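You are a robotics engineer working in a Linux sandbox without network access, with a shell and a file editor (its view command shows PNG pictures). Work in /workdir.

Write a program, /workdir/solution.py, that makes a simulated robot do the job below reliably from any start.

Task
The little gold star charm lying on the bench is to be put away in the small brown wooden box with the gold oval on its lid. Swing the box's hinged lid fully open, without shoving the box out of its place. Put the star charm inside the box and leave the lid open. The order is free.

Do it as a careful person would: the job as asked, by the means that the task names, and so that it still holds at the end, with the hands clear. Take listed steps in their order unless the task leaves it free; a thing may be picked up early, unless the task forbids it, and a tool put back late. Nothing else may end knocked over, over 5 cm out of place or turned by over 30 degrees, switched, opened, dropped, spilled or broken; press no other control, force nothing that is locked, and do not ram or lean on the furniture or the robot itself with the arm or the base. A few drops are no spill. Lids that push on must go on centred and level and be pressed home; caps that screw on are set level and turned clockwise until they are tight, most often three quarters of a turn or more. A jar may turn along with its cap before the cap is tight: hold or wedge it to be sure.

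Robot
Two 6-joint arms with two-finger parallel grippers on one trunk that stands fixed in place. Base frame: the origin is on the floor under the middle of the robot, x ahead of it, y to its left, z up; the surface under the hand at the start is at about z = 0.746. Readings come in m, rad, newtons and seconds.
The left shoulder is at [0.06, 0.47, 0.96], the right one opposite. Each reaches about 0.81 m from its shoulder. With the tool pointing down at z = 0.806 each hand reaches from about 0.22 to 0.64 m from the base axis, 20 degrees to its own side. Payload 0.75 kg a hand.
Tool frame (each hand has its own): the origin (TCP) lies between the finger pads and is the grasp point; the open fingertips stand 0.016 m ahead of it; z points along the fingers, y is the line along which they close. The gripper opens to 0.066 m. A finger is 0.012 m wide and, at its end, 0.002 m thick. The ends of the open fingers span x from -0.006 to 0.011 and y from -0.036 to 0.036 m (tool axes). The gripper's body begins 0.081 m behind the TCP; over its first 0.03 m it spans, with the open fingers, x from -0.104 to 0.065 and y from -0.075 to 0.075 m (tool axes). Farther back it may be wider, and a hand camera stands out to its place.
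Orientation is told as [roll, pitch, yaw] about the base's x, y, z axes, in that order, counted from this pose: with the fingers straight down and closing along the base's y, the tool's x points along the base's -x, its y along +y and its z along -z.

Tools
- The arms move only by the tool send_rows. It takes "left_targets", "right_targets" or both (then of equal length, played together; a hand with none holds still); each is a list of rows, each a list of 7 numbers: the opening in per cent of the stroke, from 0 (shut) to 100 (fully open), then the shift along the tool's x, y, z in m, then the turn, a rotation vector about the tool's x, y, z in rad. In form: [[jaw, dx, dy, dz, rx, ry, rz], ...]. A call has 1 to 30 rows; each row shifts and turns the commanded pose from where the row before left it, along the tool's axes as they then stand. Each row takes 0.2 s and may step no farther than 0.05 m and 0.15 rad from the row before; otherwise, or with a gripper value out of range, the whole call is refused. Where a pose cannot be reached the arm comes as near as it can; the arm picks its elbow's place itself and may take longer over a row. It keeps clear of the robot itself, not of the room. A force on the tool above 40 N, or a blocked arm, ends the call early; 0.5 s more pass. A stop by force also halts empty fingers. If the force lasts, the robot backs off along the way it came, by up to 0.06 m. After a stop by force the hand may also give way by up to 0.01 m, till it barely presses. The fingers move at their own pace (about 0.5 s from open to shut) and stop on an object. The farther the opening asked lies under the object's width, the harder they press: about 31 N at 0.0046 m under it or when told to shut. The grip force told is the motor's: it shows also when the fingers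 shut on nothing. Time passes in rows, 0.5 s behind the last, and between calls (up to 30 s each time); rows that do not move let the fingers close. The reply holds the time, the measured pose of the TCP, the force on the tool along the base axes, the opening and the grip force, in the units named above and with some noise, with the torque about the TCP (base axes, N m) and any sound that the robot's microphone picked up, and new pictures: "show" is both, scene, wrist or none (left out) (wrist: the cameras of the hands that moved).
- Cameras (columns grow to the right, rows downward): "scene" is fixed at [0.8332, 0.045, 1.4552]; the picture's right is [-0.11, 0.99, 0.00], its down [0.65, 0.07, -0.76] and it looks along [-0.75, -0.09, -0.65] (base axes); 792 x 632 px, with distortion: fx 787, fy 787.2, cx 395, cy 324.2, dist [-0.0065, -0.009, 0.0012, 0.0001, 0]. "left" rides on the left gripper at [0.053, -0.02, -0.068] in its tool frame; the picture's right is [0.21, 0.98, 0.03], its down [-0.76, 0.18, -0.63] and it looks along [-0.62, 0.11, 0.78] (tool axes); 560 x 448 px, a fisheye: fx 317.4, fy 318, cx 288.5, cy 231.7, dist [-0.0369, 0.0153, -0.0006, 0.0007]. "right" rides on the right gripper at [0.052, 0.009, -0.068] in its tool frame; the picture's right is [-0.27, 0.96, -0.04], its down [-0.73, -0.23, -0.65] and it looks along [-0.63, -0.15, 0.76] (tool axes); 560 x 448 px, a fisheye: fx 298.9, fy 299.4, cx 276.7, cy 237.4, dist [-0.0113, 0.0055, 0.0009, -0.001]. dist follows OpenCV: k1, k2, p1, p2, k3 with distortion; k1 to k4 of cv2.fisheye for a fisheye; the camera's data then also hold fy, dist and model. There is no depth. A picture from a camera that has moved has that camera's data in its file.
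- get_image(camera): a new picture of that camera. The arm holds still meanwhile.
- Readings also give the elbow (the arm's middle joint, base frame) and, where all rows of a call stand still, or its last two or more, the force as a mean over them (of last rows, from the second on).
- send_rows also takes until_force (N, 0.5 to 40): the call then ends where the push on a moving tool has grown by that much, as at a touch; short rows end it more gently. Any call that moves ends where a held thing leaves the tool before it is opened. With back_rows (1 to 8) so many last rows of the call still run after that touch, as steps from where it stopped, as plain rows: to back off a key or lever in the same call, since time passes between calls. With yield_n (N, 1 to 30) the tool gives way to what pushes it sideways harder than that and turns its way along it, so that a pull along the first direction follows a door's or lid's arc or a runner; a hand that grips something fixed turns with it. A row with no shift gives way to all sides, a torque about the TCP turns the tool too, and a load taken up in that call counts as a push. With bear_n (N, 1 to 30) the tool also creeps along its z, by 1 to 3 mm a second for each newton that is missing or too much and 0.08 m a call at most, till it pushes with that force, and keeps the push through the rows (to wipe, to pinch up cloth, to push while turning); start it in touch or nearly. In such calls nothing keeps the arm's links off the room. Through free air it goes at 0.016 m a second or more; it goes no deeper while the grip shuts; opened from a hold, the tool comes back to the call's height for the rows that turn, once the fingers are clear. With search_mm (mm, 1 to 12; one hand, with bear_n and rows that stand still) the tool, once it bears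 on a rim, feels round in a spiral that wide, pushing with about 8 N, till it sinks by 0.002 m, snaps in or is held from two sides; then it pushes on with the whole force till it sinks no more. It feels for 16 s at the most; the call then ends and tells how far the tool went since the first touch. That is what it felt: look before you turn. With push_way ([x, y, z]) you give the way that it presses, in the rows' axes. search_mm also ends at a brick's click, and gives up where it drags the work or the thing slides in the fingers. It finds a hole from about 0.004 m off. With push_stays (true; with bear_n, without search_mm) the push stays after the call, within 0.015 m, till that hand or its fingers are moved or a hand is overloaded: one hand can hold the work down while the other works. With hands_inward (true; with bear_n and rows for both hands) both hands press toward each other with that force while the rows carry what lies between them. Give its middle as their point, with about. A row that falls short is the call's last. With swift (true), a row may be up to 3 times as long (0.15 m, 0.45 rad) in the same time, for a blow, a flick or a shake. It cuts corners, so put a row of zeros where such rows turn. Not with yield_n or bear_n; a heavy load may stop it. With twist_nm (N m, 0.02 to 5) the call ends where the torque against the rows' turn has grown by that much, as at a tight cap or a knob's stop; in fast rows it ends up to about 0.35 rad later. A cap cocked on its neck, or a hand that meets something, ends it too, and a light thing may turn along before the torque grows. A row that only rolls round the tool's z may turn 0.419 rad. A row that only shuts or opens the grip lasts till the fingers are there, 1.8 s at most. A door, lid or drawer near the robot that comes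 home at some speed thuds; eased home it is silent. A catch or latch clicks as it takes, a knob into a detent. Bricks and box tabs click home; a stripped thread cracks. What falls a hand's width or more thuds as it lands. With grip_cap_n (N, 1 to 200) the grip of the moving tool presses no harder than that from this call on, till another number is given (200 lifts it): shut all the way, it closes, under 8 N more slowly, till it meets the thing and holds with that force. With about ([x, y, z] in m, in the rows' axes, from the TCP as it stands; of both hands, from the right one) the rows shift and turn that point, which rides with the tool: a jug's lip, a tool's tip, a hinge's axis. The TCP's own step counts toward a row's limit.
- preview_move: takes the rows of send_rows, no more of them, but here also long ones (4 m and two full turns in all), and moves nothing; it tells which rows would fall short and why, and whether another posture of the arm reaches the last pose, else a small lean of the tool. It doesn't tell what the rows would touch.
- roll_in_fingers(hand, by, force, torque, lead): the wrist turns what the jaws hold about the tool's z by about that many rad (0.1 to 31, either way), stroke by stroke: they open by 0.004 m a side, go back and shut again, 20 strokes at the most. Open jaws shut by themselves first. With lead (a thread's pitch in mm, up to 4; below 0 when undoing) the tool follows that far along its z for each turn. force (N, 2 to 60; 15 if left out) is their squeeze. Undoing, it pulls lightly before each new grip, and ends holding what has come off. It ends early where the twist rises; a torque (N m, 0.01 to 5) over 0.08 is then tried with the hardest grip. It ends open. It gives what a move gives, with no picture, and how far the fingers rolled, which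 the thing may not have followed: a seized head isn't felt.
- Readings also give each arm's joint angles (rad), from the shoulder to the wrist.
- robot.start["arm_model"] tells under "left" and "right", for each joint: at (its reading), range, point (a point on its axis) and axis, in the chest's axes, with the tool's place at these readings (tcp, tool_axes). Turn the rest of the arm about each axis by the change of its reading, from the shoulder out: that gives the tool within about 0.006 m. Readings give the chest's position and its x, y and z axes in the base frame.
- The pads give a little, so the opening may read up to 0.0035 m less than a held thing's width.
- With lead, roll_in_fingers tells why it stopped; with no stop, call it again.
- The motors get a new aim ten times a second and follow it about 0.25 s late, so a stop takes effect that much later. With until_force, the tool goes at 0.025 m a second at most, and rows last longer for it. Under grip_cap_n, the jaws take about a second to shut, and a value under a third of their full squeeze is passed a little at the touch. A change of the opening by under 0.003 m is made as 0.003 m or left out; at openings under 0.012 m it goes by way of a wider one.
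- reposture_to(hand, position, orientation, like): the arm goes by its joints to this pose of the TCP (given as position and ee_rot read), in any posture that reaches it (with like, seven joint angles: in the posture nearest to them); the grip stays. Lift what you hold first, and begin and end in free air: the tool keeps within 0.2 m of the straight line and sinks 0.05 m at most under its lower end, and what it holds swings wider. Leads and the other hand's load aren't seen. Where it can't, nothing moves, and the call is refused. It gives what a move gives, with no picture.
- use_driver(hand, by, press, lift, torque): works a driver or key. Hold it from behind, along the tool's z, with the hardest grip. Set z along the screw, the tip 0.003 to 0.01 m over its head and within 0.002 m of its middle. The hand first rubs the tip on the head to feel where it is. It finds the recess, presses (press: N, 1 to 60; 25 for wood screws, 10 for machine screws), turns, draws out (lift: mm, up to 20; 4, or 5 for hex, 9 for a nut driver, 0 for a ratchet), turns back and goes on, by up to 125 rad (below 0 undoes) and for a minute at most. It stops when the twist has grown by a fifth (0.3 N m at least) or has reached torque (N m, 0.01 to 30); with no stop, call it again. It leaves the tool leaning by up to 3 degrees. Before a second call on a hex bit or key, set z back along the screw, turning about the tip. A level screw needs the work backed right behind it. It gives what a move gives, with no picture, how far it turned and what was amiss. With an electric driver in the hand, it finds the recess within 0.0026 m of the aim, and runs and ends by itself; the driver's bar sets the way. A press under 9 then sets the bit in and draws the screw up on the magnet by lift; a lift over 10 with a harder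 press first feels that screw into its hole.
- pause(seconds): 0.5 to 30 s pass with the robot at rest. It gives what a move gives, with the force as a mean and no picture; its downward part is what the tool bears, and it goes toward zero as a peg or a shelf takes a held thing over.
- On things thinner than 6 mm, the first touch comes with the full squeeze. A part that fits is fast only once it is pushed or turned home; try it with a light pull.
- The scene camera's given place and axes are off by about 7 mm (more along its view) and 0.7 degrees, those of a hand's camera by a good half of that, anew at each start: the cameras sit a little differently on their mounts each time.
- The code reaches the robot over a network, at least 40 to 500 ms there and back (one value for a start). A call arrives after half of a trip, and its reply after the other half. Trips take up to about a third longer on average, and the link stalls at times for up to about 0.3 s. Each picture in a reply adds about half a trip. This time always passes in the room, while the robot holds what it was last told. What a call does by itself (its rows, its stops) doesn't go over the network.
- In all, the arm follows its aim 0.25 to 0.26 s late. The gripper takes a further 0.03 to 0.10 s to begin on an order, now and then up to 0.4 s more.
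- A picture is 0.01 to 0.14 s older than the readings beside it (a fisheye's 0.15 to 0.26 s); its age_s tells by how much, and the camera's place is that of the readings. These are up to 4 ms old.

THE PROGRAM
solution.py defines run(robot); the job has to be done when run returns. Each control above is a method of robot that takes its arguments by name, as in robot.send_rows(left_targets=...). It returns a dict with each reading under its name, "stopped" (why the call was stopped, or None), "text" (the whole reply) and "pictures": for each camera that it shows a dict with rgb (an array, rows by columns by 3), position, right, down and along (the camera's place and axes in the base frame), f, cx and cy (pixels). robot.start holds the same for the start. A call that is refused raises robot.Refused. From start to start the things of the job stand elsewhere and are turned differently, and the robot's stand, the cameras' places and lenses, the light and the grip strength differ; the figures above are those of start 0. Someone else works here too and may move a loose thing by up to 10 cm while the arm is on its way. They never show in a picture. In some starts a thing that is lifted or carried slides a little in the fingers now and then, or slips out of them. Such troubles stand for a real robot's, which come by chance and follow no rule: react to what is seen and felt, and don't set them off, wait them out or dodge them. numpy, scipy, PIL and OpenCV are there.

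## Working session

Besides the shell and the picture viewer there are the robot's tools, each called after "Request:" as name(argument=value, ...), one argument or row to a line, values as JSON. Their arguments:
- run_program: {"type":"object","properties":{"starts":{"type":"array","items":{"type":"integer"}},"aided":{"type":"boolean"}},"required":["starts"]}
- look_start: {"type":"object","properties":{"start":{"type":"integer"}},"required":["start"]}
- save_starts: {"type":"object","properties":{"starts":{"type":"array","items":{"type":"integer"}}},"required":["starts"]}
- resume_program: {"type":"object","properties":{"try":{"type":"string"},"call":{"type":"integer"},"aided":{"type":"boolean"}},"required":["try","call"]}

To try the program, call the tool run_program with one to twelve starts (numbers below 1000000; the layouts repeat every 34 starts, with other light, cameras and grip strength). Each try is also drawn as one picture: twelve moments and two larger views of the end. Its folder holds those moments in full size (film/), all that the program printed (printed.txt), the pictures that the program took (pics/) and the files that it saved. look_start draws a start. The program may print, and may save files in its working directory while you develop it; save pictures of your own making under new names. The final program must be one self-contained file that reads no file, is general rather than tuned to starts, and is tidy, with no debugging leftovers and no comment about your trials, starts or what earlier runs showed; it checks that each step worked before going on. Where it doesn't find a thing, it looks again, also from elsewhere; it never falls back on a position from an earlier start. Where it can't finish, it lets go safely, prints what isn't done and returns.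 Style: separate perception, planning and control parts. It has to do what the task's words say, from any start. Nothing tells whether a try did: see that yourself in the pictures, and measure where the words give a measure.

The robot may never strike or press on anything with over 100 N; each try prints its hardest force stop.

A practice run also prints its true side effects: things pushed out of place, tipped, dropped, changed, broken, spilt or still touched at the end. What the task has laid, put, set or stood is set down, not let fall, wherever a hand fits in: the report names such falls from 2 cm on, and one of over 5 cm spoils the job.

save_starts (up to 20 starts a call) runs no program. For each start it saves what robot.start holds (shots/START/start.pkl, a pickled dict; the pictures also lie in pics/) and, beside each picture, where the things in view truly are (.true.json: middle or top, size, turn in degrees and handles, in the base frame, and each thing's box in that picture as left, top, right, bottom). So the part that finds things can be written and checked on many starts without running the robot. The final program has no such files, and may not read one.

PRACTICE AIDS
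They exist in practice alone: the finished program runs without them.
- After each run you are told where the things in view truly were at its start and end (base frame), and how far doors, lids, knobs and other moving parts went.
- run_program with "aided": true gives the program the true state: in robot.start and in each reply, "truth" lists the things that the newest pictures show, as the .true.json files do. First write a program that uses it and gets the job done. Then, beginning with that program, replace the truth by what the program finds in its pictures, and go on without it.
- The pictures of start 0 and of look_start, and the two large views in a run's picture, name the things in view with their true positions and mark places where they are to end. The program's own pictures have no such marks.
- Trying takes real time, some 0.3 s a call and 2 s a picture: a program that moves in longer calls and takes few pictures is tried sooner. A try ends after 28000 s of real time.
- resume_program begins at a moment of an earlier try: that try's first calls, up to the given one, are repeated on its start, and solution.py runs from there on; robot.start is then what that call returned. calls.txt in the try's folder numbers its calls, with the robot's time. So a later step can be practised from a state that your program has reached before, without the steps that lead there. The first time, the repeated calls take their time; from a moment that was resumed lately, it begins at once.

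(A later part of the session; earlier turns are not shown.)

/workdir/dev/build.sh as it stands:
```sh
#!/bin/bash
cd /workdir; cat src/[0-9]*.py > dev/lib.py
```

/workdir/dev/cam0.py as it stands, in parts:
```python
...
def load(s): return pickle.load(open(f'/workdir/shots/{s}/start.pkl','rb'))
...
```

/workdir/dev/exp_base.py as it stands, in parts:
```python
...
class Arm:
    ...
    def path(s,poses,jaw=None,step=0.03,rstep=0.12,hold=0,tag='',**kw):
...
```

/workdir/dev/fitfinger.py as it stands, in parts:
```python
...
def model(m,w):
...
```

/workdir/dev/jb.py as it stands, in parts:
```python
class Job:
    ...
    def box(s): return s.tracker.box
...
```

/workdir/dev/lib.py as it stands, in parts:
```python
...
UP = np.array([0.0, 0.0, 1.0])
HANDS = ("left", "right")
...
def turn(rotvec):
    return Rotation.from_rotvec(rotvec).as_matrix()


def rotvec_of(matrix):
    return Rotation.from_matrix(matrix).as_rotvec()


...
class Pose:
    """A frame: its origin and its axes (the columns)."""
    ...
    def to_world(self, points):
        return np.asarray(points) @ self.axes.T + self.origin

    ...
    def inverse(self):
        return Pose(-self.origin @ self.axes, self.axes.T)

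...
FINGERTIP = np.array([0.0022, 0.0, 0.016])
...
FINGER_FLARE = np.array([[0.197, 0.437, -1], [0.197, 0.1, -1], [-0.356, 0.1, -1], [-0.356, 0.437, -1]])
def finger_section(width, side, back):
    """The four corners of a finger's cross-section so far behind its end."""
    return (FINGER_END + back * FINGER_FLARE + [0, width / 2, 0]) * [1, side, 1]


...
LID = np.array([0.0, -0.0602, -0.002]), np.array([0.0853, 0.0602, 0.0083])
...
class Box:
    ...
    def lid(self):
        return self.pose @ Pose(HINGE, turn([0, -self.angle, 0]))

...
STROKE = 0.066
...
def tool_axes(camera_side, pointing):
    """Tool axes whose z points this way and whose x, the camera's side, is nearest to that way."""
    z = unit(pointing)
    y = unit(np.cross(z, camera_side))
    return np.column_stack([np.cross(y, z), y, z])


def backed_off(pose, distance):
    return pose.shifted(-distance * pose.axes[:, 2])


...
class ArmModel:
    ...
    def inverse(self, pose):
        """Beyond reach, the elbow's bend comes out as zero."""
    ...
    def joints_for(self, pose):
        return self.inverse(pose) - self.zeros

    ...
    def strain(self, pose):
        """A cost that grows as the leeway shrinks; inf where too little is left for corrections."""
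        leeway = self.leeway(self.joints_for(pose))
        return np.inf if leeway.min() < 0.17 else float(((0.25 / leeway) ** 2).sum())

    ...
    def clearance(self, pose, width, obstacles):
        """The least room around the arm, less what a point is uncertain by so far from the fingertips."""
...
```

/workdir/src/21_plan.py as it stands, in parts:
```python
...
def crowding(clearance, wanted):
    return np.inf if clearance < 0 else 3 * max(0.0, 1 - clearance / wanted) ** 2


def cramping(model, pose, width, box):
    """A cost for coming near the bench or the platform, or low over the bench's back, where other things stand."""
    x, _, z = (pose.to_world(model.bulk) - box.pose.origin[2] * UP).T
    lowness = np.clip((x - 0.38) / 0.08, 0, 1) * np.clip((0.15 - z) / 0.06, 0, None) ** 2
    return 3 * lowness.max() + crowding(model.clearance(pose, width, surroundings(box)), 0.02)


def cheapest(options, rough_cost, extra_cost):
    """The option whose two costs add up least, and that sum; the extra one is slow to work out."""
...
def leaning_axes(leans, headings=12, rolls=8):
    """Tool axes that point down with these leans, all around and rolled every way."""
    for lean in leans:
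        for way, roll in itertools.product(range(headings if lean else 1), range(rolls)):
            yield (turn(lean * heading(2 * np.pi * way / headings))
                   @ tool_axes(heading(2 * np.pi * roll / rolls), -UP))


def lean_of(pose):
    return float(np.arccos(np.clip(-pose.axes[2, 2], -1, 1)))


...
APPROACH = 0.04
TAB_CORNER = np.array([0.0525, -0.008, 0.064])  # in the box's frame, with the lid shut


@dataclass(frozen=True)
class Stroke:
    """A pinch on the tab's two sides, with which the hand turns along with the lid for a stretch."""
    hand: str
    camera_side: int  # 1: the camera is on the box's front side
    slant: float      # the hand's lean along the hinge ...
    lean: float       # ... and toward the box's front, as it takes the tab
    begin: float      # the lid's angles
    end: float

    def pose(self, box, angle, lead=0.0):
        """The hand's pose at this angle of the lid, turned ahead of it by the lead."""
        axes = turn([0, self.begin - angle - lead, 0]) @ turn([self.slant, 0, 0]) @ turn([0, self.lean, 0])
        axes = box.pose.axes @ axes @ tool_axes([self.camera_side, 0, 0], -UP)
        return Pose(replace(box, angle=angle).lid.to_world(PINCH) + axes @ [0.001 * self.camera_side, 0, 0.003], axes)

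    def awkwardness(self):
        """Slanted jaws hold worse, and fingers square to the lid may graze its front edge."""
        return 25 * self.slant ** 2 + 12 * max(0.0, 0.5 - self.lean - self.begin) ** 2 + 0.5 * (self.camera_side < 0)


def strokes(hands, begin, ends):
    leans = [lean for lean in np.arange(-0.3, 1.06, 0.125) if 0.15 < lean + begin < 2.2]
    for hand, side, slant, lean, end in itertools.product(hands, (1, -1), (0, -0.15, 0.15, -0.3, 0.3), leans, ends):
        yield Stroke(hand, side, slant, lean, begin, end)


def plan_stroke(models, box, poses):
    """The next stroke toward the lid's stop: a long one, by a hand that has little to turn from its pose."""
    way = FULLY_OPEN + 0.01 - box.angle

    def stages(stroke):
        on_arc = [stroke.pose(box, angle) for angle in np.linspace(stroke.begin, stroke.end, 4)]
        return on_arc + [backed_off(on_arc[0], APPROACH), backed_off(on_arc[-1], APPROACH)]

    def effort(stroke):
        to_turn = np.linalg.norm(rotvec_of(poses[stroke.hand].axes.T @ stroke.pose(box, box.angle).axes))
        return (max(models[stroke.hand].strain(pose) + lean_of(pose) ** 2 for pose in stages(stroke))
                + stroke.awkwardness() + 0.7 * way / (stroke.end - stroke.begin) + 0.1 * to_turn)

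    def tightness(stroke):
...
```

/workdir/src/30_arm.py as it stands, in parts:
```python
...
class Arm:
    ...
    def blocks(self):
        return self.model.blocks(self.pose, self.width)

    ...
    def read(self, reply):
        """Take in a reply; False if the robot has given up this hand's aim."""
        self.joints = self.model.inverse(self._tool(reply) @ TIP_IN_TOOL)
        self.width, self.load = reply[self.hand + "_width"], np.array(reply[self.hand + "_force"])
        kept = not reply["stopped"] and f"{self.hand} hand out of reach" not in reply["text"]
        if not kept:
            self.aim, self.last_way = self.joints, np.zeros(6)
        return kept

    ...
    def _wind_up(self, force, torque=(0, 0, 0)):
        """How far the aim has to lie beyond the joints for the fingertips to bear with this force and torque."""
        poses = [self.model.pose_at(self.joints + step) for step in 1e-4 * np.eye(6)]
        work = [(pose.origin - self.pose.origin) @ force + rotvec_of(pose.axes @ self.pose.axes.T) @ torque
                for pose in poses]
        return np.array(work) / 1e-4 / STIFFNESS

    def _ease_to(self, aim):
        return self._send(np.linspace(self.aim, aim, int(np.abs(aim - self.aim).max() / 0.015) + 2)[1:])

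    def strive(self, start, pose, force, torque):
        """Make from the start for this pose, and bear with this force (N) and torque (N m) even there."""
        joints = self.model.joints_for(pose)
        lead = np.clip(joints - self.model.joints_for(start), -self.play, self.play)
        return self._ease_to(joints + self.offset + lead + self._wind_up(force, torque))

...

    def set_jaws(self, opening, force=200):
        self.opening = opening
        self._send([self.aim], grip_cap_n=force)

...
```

```bash
cd /workdir && grep -H 'set_jaws' runs/00[5-9]*/out.txt runs/01[0-4]*/out.txt | sed -E 's/ +/ /g; s/\[ /[/g; s/out.txt://; s/runs.//; s/ star.*//; s/F \[[^]]*\]//' | awk '{for(i=1;i<=NF;i++) if($i=="w" && $(i+1)>3 && $(i+1)<20) print}' | cut -c1-130 | head -30; cat dev/e9.py | head -22 | cut -c1-220
```

```text
007_start3/24 l set_jaws at [294.8 187.3 808.5] w 15.8  lid 0.0 box [0.303, 0.152, 0.785] 179.0 t0
008_start10/30 r set_jaws at [334.5 136.1 819.2] w 15.4  lid -0.0 box [0.368, 0.144, 0.785] -69.0 t0
008_start3/28 l set_jaws at [296.2 188.2 809.6] w 15.4  lid -0.0 box [0.304, 0.152, 0.785] 179.0 t0
011_start3/27 l set_jaws<take at [299.1 197.9 812.9] w 15.5  lid -0.0 box [0.304, 0.152, 0.785] 179.0 t0
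012_start1/26 l set_jaws<take at [369.3 9.6 819.4] w 15.7  lid -0.0 box [0.329, 0.005, 0.785] 99.0 t0
012_start14/27 l set_jaws<take at [462. 29.3 809.6] w 15.5  lid -0.0 box [0.423, -0.001, 0.774] 133.0 t0
012_start3/23 l set_jaws<take at [293.5 196.8 813.8] w 15.5  lid -0.0 box [0.303, 0.152, 0.785] 180.0 t0
012_start3/49 l set_jaws<take at [298.9 199.2 814.2] w 15.9  lid -0.0 box [0.304, 0.152, 0.785] 179.0 t0
013_start1/27 l set_jaws<take at [369.1 8.9 823.6] w 15.5  lid -0.0 box [0.329, 0.004, 0.785] 98.0 t0
013_start15/26 r set_jaws<take at [412.3 -71.5 826.6] w 15.4  lid 0.0 box [0.404, -0.022, 0.79] 8.0 t0
013_start19/26 l set_jaws<take at [295.7 204. 815.3] w 15.8  lid -0.0 box [0.307, 0.155, 0.783] -166.0 t0
013_start2/23 r set_jaws<take at [315.2 -43. 814. ] w 15.7  lid -0.0 box [0.349, -0.004, 0.782] -38.0 t0
014_start2/14 r set_jaws at [316.5 -45.6 807.3] w 15.4  lid -0.0 box [0.349, -0.005, 0.782] -38.0 t0
014_start2/18 r set_jaws at [316.9 -41. 799.2] w 13.9  lid -0.0 box [0.349, -0.003, 0.782] -39.0 t0
014_start2/22 r set_jaws at [317.5 -43.6 788.3] w 11.0  lid 0.0 box [0.35, -0.004, 0.782] -38.0 t0
014_start2/26 r set_jaws at [316. -43.4 779.7] w 9.3  lid -0.0 box [0.35, -0.003, 0.782] -39.0 t0
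014_start2/30 r set_jaws at [317.4 -42.8 770. ] w 7.5  lid -0.0 box [0.35, -0.003, 0.782] -38.0 t0
014_start3/14 l set_jaws at [295.1 195.5 810.7] w 15.3  lid -0.0 box [0.302, 0.152, 0.785] -180.0 t0
014_start3/18 l set_jaws at [296.9 195.5 801.6] w 13.6  lid -0.0 box [0.303, 0.152, 0.785] 179.0 t0
014_start3/22 l set_jaws at [296.5 195.7 793.2] w 11.7  lid -0.0 box [0.303, 0.152, 0.785] 179.0 t0
014_start3/26 l set_jaws at [296.7 195.2 783.2] w 9.5  lid -0.0 box [0.303, 0.152, 0.785] 179.0 t0
014_start3/30 l set_jaws at [296.3 195.1 770.5] w 7.0  lid -0.0 box [0.303, 0.152, 0.785] 179.0 t0

def run(robot):
    J=Job(robot);A=J.arms
    for a in A.values(): a.travel(rest_pose(a.model),J.obst(a))
    L=A['left' if J.box.front[1]>0 else 'right']
    L.travel(plan_view(L.model,J.box.pose.to_world([0,0,0.07]),0.11,J.obst(L)),J.obst(L));J.sight(L,0.04,True)
    ax=turn([0,0.36,0])@tool_axes([1,0,0],-UP)
    def deep(d): return J.box.pose@Pose(np.array([0.0455,0,0.066-d])+ax@[0.005,0,0],ax)
    L.opening=0.03;L.travel(deep(-0.03),J.obst(L));J.sight(L,0.005);L.settle(deep(-0.012));J.sight(L,0.005);L.settle(deep(-0.008))
    for d in (0.003,0.012,0.022,0.032,0.042):
        L.glide([deep(d)],0.004);L.set_jaws(0);say(' k depth',d,J.box.pose.to_local(L.pose.origin)*1e3,L.width,tstr(LOG[-1]['r']));L.look();L.set_jaws(0.03)
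    L.glide([deep(-0.04)])
    for s,yaw in ((-1,0),(-1,0.1),(-1,0.2)):
        out=heading(s*np.pi/4+yaw);ax=tool_axes(out,-UP*np.cos(.55)-out*np.sin(.55))
        g=lambda:J.box.pose@Pose(np.array([0.0425,s*0.06,0.05])-0.012*out+ax@[0.005,0,0],ax)
        L.opening=0.05;L.travel(backed_off(g(),0.05),J.obst(L));J.sight(L,0.005);L.settle(backed_off(g(),0.025));L.glide([g()],0.005)
        for f in (6,200):
            L.set_jaws(0,f);L.look();say(' k corner',yaw,f,L.width,LOG[-2]['r'][L.hand+'_grasp_force'],tstr(LOG[-1]['r']))
        L.read(robot.pause(seconds=3));say(' k later',L.width)
        L.set_jaws(0.05);L.glide([backed_off(L.pose,0.05)])
```

```bash
cd /workdir && python - <<'E'
p='src/21_plan.py';s=open(p).read()
a=s.index('@dataclass(frozen=True)\nclass Straddle')
s=s[:a]+'''@dataclass(frozen=True)
class Straddle:
    """A wide grip with one finger on the tab and the other's tip on a side wall of the box.

    Twisting it lifts the lid out of its catch, with no pull on the box. The fingers' ends are too close
    together for it, so they reach well below the tab, which thus meets a wider gap.
    """
    hand: str
    camera_side: int
    wall: int  # the side of the box, along its y

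    def pose(self, box, swing=0.0, out=0.0, aside=0.0, up=0.0):
        """The hand's pose in the grip; or with the tab's finger swung forward, and out, aside and up from there."""
        rear = 2 if self.camera_side > 0 else 1
        lean = np.arctan(abs(FINGER_FLARE[rear, 0])) + 0.02
        axes = (Rotation.from_euler("ZXY", [self.wall * (0.11 + swing), self.wall * 0.09, lean]).as_matrix()
                @ tool_axes([self.camera_side, 0, 0], -UP))
        corner = finger_section(STROKE, -self.wall * self.camera_side, 0)[rear] - FINGERTIP
        place = (WALL_TOUCH + [out, aside, up]) * [1, self.wall, 1]
        return box.pose @ Pose(place - axes @ corner, axes)

    def axis(self, box):
        return -self.wall * box.front

    def twisted(self, box, pose, angle):
        pivot = pose.to_world([0, -self.wall * self.camera_side * STROKE / 2, 0])
        spin = turn(angle * self.axis(box))
        return Pose(pivot + spin @ (pose.origin - pivot), spin @ pose.axes)


@dataclass(frozen=True)
class Hold:
    """Shut fingertips set on the lid just in front of the hinge, where pressing holds the box but not the lid."""
    hand: str
    axes: np.ndarray
    end: int  # of the hinge, along the box's y

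    def pose(self, box):
        corners = (np.vstack([finger_section(0, side, 0) for side in (-1, 1)]) - FINGERTIP) @ self.axes.T
        lowest = np.average(corners, axis=0, weights=np.exp(-corners[:, 2] / 0.0005))
        return Pose(box.lid.to_world([0.008, 0.05 * self.end, LID[1][2]]) - lowest, self.axes)


def firmest_press(joints):
    """The most force (N) to press down with, such that friction on top of it stays under the robot's limit."""
    friction = 8 + 10 / np.sin(joints[2] / 2 + 1e-6)
    return float(np.sqrt(np.clip(38 ** 2 - friction ** 2, 0, 25 ** 2)))


def plan_unlatch(models, box):
    """A straddle for one hand and a hold for the other, clear of each other; None if there are none."""
    def cost_of(hand, poses, width):
        cost = max(models[hand].strain(pose) for pose in poses)
        return cost if np.isinf(cost) else cost + cramping(models[hand], poses[0], width, box)

    pairs = []
    for (twister, holder), wall in itertools.product((HANDS, HANDS[::-1]), (1, -1)):
        twists, holds = [], []
        for straddle in (Straddle(twister, 1, wall), Straddle(twister, -1, wall)):
            pose = straddle.pose(box)
            poses = [straddle.pose(box, *BESIDE_TAB), straddle.pose(box, *BESIDE_TAB, up=APPROACH),
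                     pose, straddle.twisted(box, pose, 0.16)]
            twists.append((cost_of(twister, poses, STROKE), straddle, models[twister].blocks(pose, STROKE)))
        for axes in leaning_axes((0, 0.2, 0.4, 0.6, 0.8, 1.0)) if min(t[0] for t in twists) < np.inf else ():
            hold = Hold(holder, axes, -wall)
            pose = hold.pose(box)
            weakness = 0.4 * (25 - firmest_press(models[holder].inverse(pose)))
            cost = cost_of(holder, [pose, backed_off(pose, APPROACH)], 0) + lean_of(pose) ** 2 + weakness
            holds.append((cost, hold, pose))
        pairs += itertools.product(*([o for o in options if np.isfinite(o[0])] for options in (twists, holds)))

    def closeness(pair):
        (_, _, blocks), (_, hold, pose) = pair
        return crowding(models[hold.hand].clearance(pose, 0, blocks), 0.025)

    pair, _ = cheapest(pairs, lambda pair: pair[0][0] + pair[1][0], closeness)
    return pair and (pair[0][1], pair[1][1])


'''
s=s.replace("TAB_CORNER = np.array([0.0525, -0.008, 0.064])  # in the box's frame, with the lid shut\n","WALL_TOUCH = np.array([0.0355, 0.06, 0.045])  # in the box's frame\nBESIDE_TAB = 0.2, 0.004, 0.006  # a straddle's swing, out and aside where its fingers are clear of the box\n")
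open(p,'w').write(s)
p='src/30_arm.py';s=open(p).read()
a=s.index('    def strive');b=s.index('    def set_jaws')
s=s[:a]+'''    def twist(self, path, axis):
        """Turn about the axis along path(angle), harder at each step; yields the angle and the torque."""
        joints = self.model.joints_for(path(0.0))
        lead = np.clip(self.model.joints_for(path(0.05)) - joints, -self.play, self.play)
        aim, angle = joints + self.offset + lead, 0.0
        while True:
            astray = self.model.joints_for(path(angle + 0.008)) - self.joints
            aim = aim + 0.7 * astray + self._wind_up(np.zeros(3), 0.4 * axis)
            if not self._ease_to(aim):
                return
            turned = rotvec_of(self.pose.axes @ path(0.0).axes.T)
            across = axis - (axis @ self.pose.axes[:, 2]) * self.pose.axes[:, 2]
            angle = turned @ across / (axis @ across)
            yield angle, -self.torque @ axis

    def relax(self):
        self._ease_to(self.joints + self.offset)

    def bear_down(self, force):
        """Press on what the fingertips touch, till the motors tell this force."""
        for _ in range(6):
            missing = force - self.load[2]
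            if missing < 2:
                break
            if not self._ease_to(self.aim + self._wind_up(-min(10.0, 0.7 * missing) * UP)):
                return False
        return True

'''+s[b:]
s=s.replace('''np.array(reply[self.hand + "_force"])\n''','''np.array(reply[self.hand + "_force"])\n        self.torque = np.array(reply[self.hand + "_wrist_torque"])\n''')
open(p,'w').write(s)
p='dev/wrap.py';s=open(p).read()
s=s.replace("'sound'","'heard'");open(p,'w').write(s)
E
bash dev/build.sh; cat dev/p2.py
```

```text
from util import *
for s in range(20):
    st=load(s);box=replace(tbox(truth(s)),angle=0);M={h:ArmModel(st,h,np.array([.052,0,-.068])) for h in HANDS}
    u=plan_unlatch(M,box);ex=''
    if u:
        m=M[u[1].hand];p=u[1].pose(box);P=u[0].pose(box);ex=(round(np.degrees(lean_of(p))),m.joints_for(p)[2].round(2),round(m.clearance(p,0,M[u[0].hand].blocks(P,.066)),3))
        if s<3: print([box.pose.to_local(P.to_world(finger_section(STROKE,k,0)[1:3]-FINGERTIP)).ravel()*1e3 for k in (1,-1)])
    print(s,round(np.degrees(box.yaw)),u and u[0],*ex)
```

```bash
cd /workdir && ls . src dev && wc -l src/*.py && cat src/00_head.py src/10_picture.py
```

```text
.:
dev
old
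pics
runs
shots
solution.py
src
start0
view

dev:
a1.py
arm1.py
build.sh
cal.py
cam0.py
col.py
crank.py
crops.py
dims.py
e1.py
e10.py
e11.py
e12.py
e2.py
e3.py
e4.py
e5.py
e6.py
e7.py
e8.py
e9.py
exp_base.py
fitfinger.py
jb.py
k.sh
kin0.py
lib.py
montage.py
o.sh
p1.py
p2.py
plat.py
show.sh
stiff.py
t1.py
t2.py
tips.py
tq.py
tq2.py
util.py
wrap.py

src:
00_head.py
10_picture.py
11_fingers.py
12_box.py
14_track.py
20_kin.py
21_plan.py
30_arm.py
   97 src/00_head.py
  156 src/10_picture.py
   60 src/11_fingers.py
  220 src/12_box.py
   41 src/14_track.py
  119 src/20_kin.py
  218 src/21_plan.py
  155 src/30_arm.py
 1066 total
"""Open the wooden box's lid and put the gold star charm inside.

Perception fits models of the box, the star and the fingers to the pictures.
Planning picks the hand and the tool poses that reach and keep clear.
Control moves the soft arms there by eye and checks each step.
"""
import copy
import itertools
from dataclasses import dataclass, replace

import cv2
import numpy as np
from scipy.optimize import least_squares
from scipy.spatial.transform import Rotation

UP = np.array([0.0, 0.0, 1.0])
HANDS = ("left", "right")


def other_hand(hand):
    return HANDS[1 - HANDS.index(hand)]


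# ================================================================== geometry

def unit(v):
    v = np.asarray(v, float)
    return v / (np.linalg.norm(v, axis=-1, keepdims=True) + 1e-12)


def turn(rotvec):
    return Rotation.from_rotvec(rotvec).as_matrix()


def rotvec_of(matrix):
    return Rotation.from_matrix(matrix).as_rotvec()


def heading(yaw):
    return np.array([np.cos(yaw), np.sin(yaw), 0.0])


def level(v):
    return np.asarray(v) * [1.0, 1.0, 0.0]


@dataclass(frozen=True)
class Pose:
    """A frame: its origin and its axes (the columns)."""
    origin: np.ndarray
    axes: np.ndarray

    def to_world(self, points):
        return np.asarray(points) @ self.axes.T + self.origin

    def to_local(self, points):
        return (np.asarray(points) - self.origin) @ self.axes

    def inverse(self):
        return Pose(-self.origin @ self.axes, self.axes.T)

    def shifted(self, shift):
        return Pose(self.origin + shift, self.axes)

    def nudged(self, step):
        """Shifted by step[:3] and turned about its own origin by step[3:6]."""
        return Pose(self.origin + step[:3], turn(step[3:6]) @ self.axes)

    def __matmul__(self, other):
        return Pose(self.to_world(other.origin), self.axes @ other.axes)


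@dataclass(frozen=True)
class Block:
    """A cuboid, given by its lowest and highest corner in a frame."""
    pose: Pose
    low: np.ndarray
    high: np.ndarray

    def corners(self):
        return self.pose.to_world(list(itertools.product(*zip(self.low, self.high))))

    def distance(self, points):
        """How far the points lie outside; below zero inside."""
        local = self.pose.to_local(points)
        beyond = np.maximum(self.low - local, local - self.high)
        return np.linalg.norm(np.maximum(beyond, 0), axis=-1) + np.minimum(beyond.max(-1), 0)

    def entry(self, eye, points):
        """Where the lines from the eye (0) through the points (1) enter; inf if they miss."""
        start = self.pose.to_local(eye)
        way = self.pose.to_local(points) - start + 1e-12
        a, b = (self.low - start) / way, (self.high - start) / way
        near, far = np.minimum(a, b).max(-1), np.maximum(a, b).min(-1)
        return np.where((near < far) & (far > 0), near, np.inf)


# ================================================================ perception

BENCH_Z = 0.75  # rough height of the bench; the hand cameras measure the true one
BENCH_LOW, BENCH_HIGH = np.array([0.17, -0.45]), np.array([0.60, 0.45])  # the part searched


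class Picture:
    """A picture with its camera and its colour maps (relative to the bench's colour)."""

    def __init__(self, data):
        axes = Rotation.from_matrix(np.column_stack([data["right"], data["down"], data["along"]]))
        self.pose = Pose(np.array(data["position"], float), axes.as_matrix())
        self.focal = np.array([data["f"], data.get("fy", data["f"])])
        self.centre = np.array([data["cx"], data["cy"]])
        self.fisheye = data.get("model") == "fisheye"
        self.dist = np.array(data.get("dist", np.zeros(5)), float)
        self.size = np.array(data["rgb"].shape[1::-1])
        self.hidden = np.zeros(data["rgb"].shape[:2], np.float32)

        raw = cv2.GaussianBlur(np.asarray(data["rgb"], np.float32), (0, 0), 0.8)
        self.glare = float((raw.min(2) > 250).mean())
        self.rgb = raw / self._bench_colour(raw)
        self.light = self.rgb.mean(2)
        log = np.log(self.rgb + 0.06)
        self.yellow = log[..., 1] - log[..., 2]
        self.red = log[..., 0] - log[..., 1]
        clipped_red = np.log(255 / (raw[..., 2] + 1)) - np.log(255 / (self._bench_colour(raw)[2] + 1))
        self.red = np.where(raw[..., 0] > 252, np.maximum(self.red, np.minimum(clipped_red, 0.3)), self.red)
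        self.red = self.red.astype(np.float32)

    def _bench_colour(self, raw):
        grid = np.stack(np.meshgrid(np.arange(0.24, 0.52, 0.008), np.arange(-0.4, 0.4, 0.008), BENCH_Z), -1)
        pixels = self.project(grid.reshape(-1, 3))
        pixels = pixels[self.inside(pixels)].astype(int)
        colours = raw[pixels[:, 1], pixels[:, 0]] if len(pixels) > 30 else raw[::8, ::8].reshape(-1, 3)
        darkest = colours.min(1)
        return np.median(colours[darkest >= 0.75 * np.percentile(darkest, 92)], axis=0) + 1e-3

    def seen_from(self, pose):
        """The same picture, with the camera taken to stand at this pose."""
        other = copy.copy(self)
        other.pose = pose
        return other

    def _distort(self, x, y):
        if self.fisheye:
            r2 = x * x + y * y
            gain = 1 + r2 * np.polyval(self.dist[3::-1], r2)
            return np.stack([x * gain, y * gain], -1)
        k1, k2, p1, p2, k3 = self.dist
        r2 = np.minimum(x * x + y * y, 1.0)
        gain = 1 + r2 * (k1 + r2 * (k2 + r2 * k3))
        return np.stack([x * gain + 2 * p1 * x * y + p2 * (r2 + 2 * x * x),
                         y * gain + 2 * p2 * x * y + p1 * (r2 + 2 * y * y)], -1)

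    def project(self, points):
        x, y, z = np.moveaxis(self.pose.to_local(points), -1, 0)
        if self.fisheye:
            r = np.hypot(x, y) + 1e-12
            scale = np.arctan2(r, z) / r
        else:
            scale = 1 / np.maximum(z, 1e-3)
        return self._distort(x * scale, y * scale) * self.focal + self.centre

    def ray(self, pixel):
        wanted = (np.asarray(pixel, float) - self.centre) / self.focal
        xy = wanted.copy()
        for _ in range(8):
            xy += wanted - self._distort(*xy)
        r = np.linalg.norm(xy) + 1e-12
        way = np.r_[xy * np.sin(r) / r, np.cos(r)] if self.fisheye else np.r_[xy, 1.0]
        return self.pose.axes @ unit(way)

    def on_level(self, pixel, z):
        """The point at height z that shows at this pixel."""
        ray = self.ray(pixel)
        return self.pose.origin + ray * (z - self.pose.origin[2]) / min(ray[2], -1e-3)

    def pixels_per_metre(self, point):
        return self.focal[0] / np.linalg.norm(point - self.pose.origin)

    def inside(self, pixels):
        ok = ((pixels >= 3) & (pixels <= self.size - 4)).all(-1)
        if self.fisheye:
            ok &= np.linalg.norm(pixels - self.centre, axis=-1) < 0.52 * self.size[0]
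        return ok

    def shows(self, pixels):
        return self.inside(pixels) & (sample(self.hidden, pixels) < 0.5)


def sample(image, pixels):
    """Interpolated values of an image at an array of pixels."""
    grid = np.asarray(pixels, np.float32).reshape(-1, pixels.shape[-2], 2)
    values = cv2.remap(image, grid, None, cv2.INTER_LINEAR, borderMode=cv2.BORDER_REPLICATE)
    return values.reshape(pixels.shape[:-1] + image.shape[2:])


@dataclass
class Edges:
    """Points on a model's edges, each with the edge's direction, its outer side and its kind."""
    points: np.ndarray
    along: np.ndarray
    outward: np.ndarray
    kinds: np.ndarray

    def __getitem__(self, keep):
        return Edges(self.points[keep], self.along[keep], self.outward[keep], self.kinds[keep])

    @staticmethod
    def of(points, along, outward, kind):
        return Edges(points, np.broadcast_to(along, points.shape), np.broadcast_to(outward, points.shape),
                     np.full(len(points), kind))

    @staticmethod
    def join(parts):
        return Edges(*(np.concatenate([getattr(p, name) for p in parts])
                       for name in ("points", "along", "outward", "kinds")))

    def in_picture(self, picture):
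        """Their pixels and the outward normals there."""
        pixels = picture.project(self.points)
        along = unit(picture.project(self.points + 1e-4 * self.along) - pixels)
        normals = along[:, ::-1] * [1, -1]
        outward = picture.project(self.points + 1e-4 * self.outward) - pixels
        return pixels, normals * np.sign((normals * outward).sum(1, keepdims=True))


def seek_edges(picture, edges, strength_of, reach):
    """Search across each edge point for the picture's edge.

    Gives the pixels found, the normals, the distances and the strengths (1 and more is a clear edge).
    """
    pixels, normals = edges.in_picture(picture)
    steps = np.linspace(-reach, reach, 41)

    def across(image, offset):
        return sample(image, pixels[:, None] + normals[:, None] * (steps + offset)[None, :, None])

    strength = strength_of(across, edges.kinds)
    best = (strength * np.exp(-0.5 * (steps / reach) ** 2)).argmax(1)
    peak = strength[np.arange(len(best)), best] * (np.abs(steps[best]) < reach)
    return pixels + normals * steps[best][:, None], normals, steps[best], peak


def robust_fit(misses_of, weights, state, spread, scale):
    """The state that makes the misses (pixels) small, held near zero by its expected spread."""
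    for _ in range(4):
        misses = misses_of(state)
        slopes = np.column_stack([(misses_of(state + 1e-3 * step) - misses) / 1e-3 for step in np.diag(spread)])
        w = weights / (1 + (misses / scale) ** 2) ** 2 / scale ** 2 / 4
        state = state - spread * np.linalg.solve(slopes.T @ (slopes * w[:, None]) + np.eye(len(state)),
                                                 slopes.T @ (w * misses) + state / spread)
    return state
```

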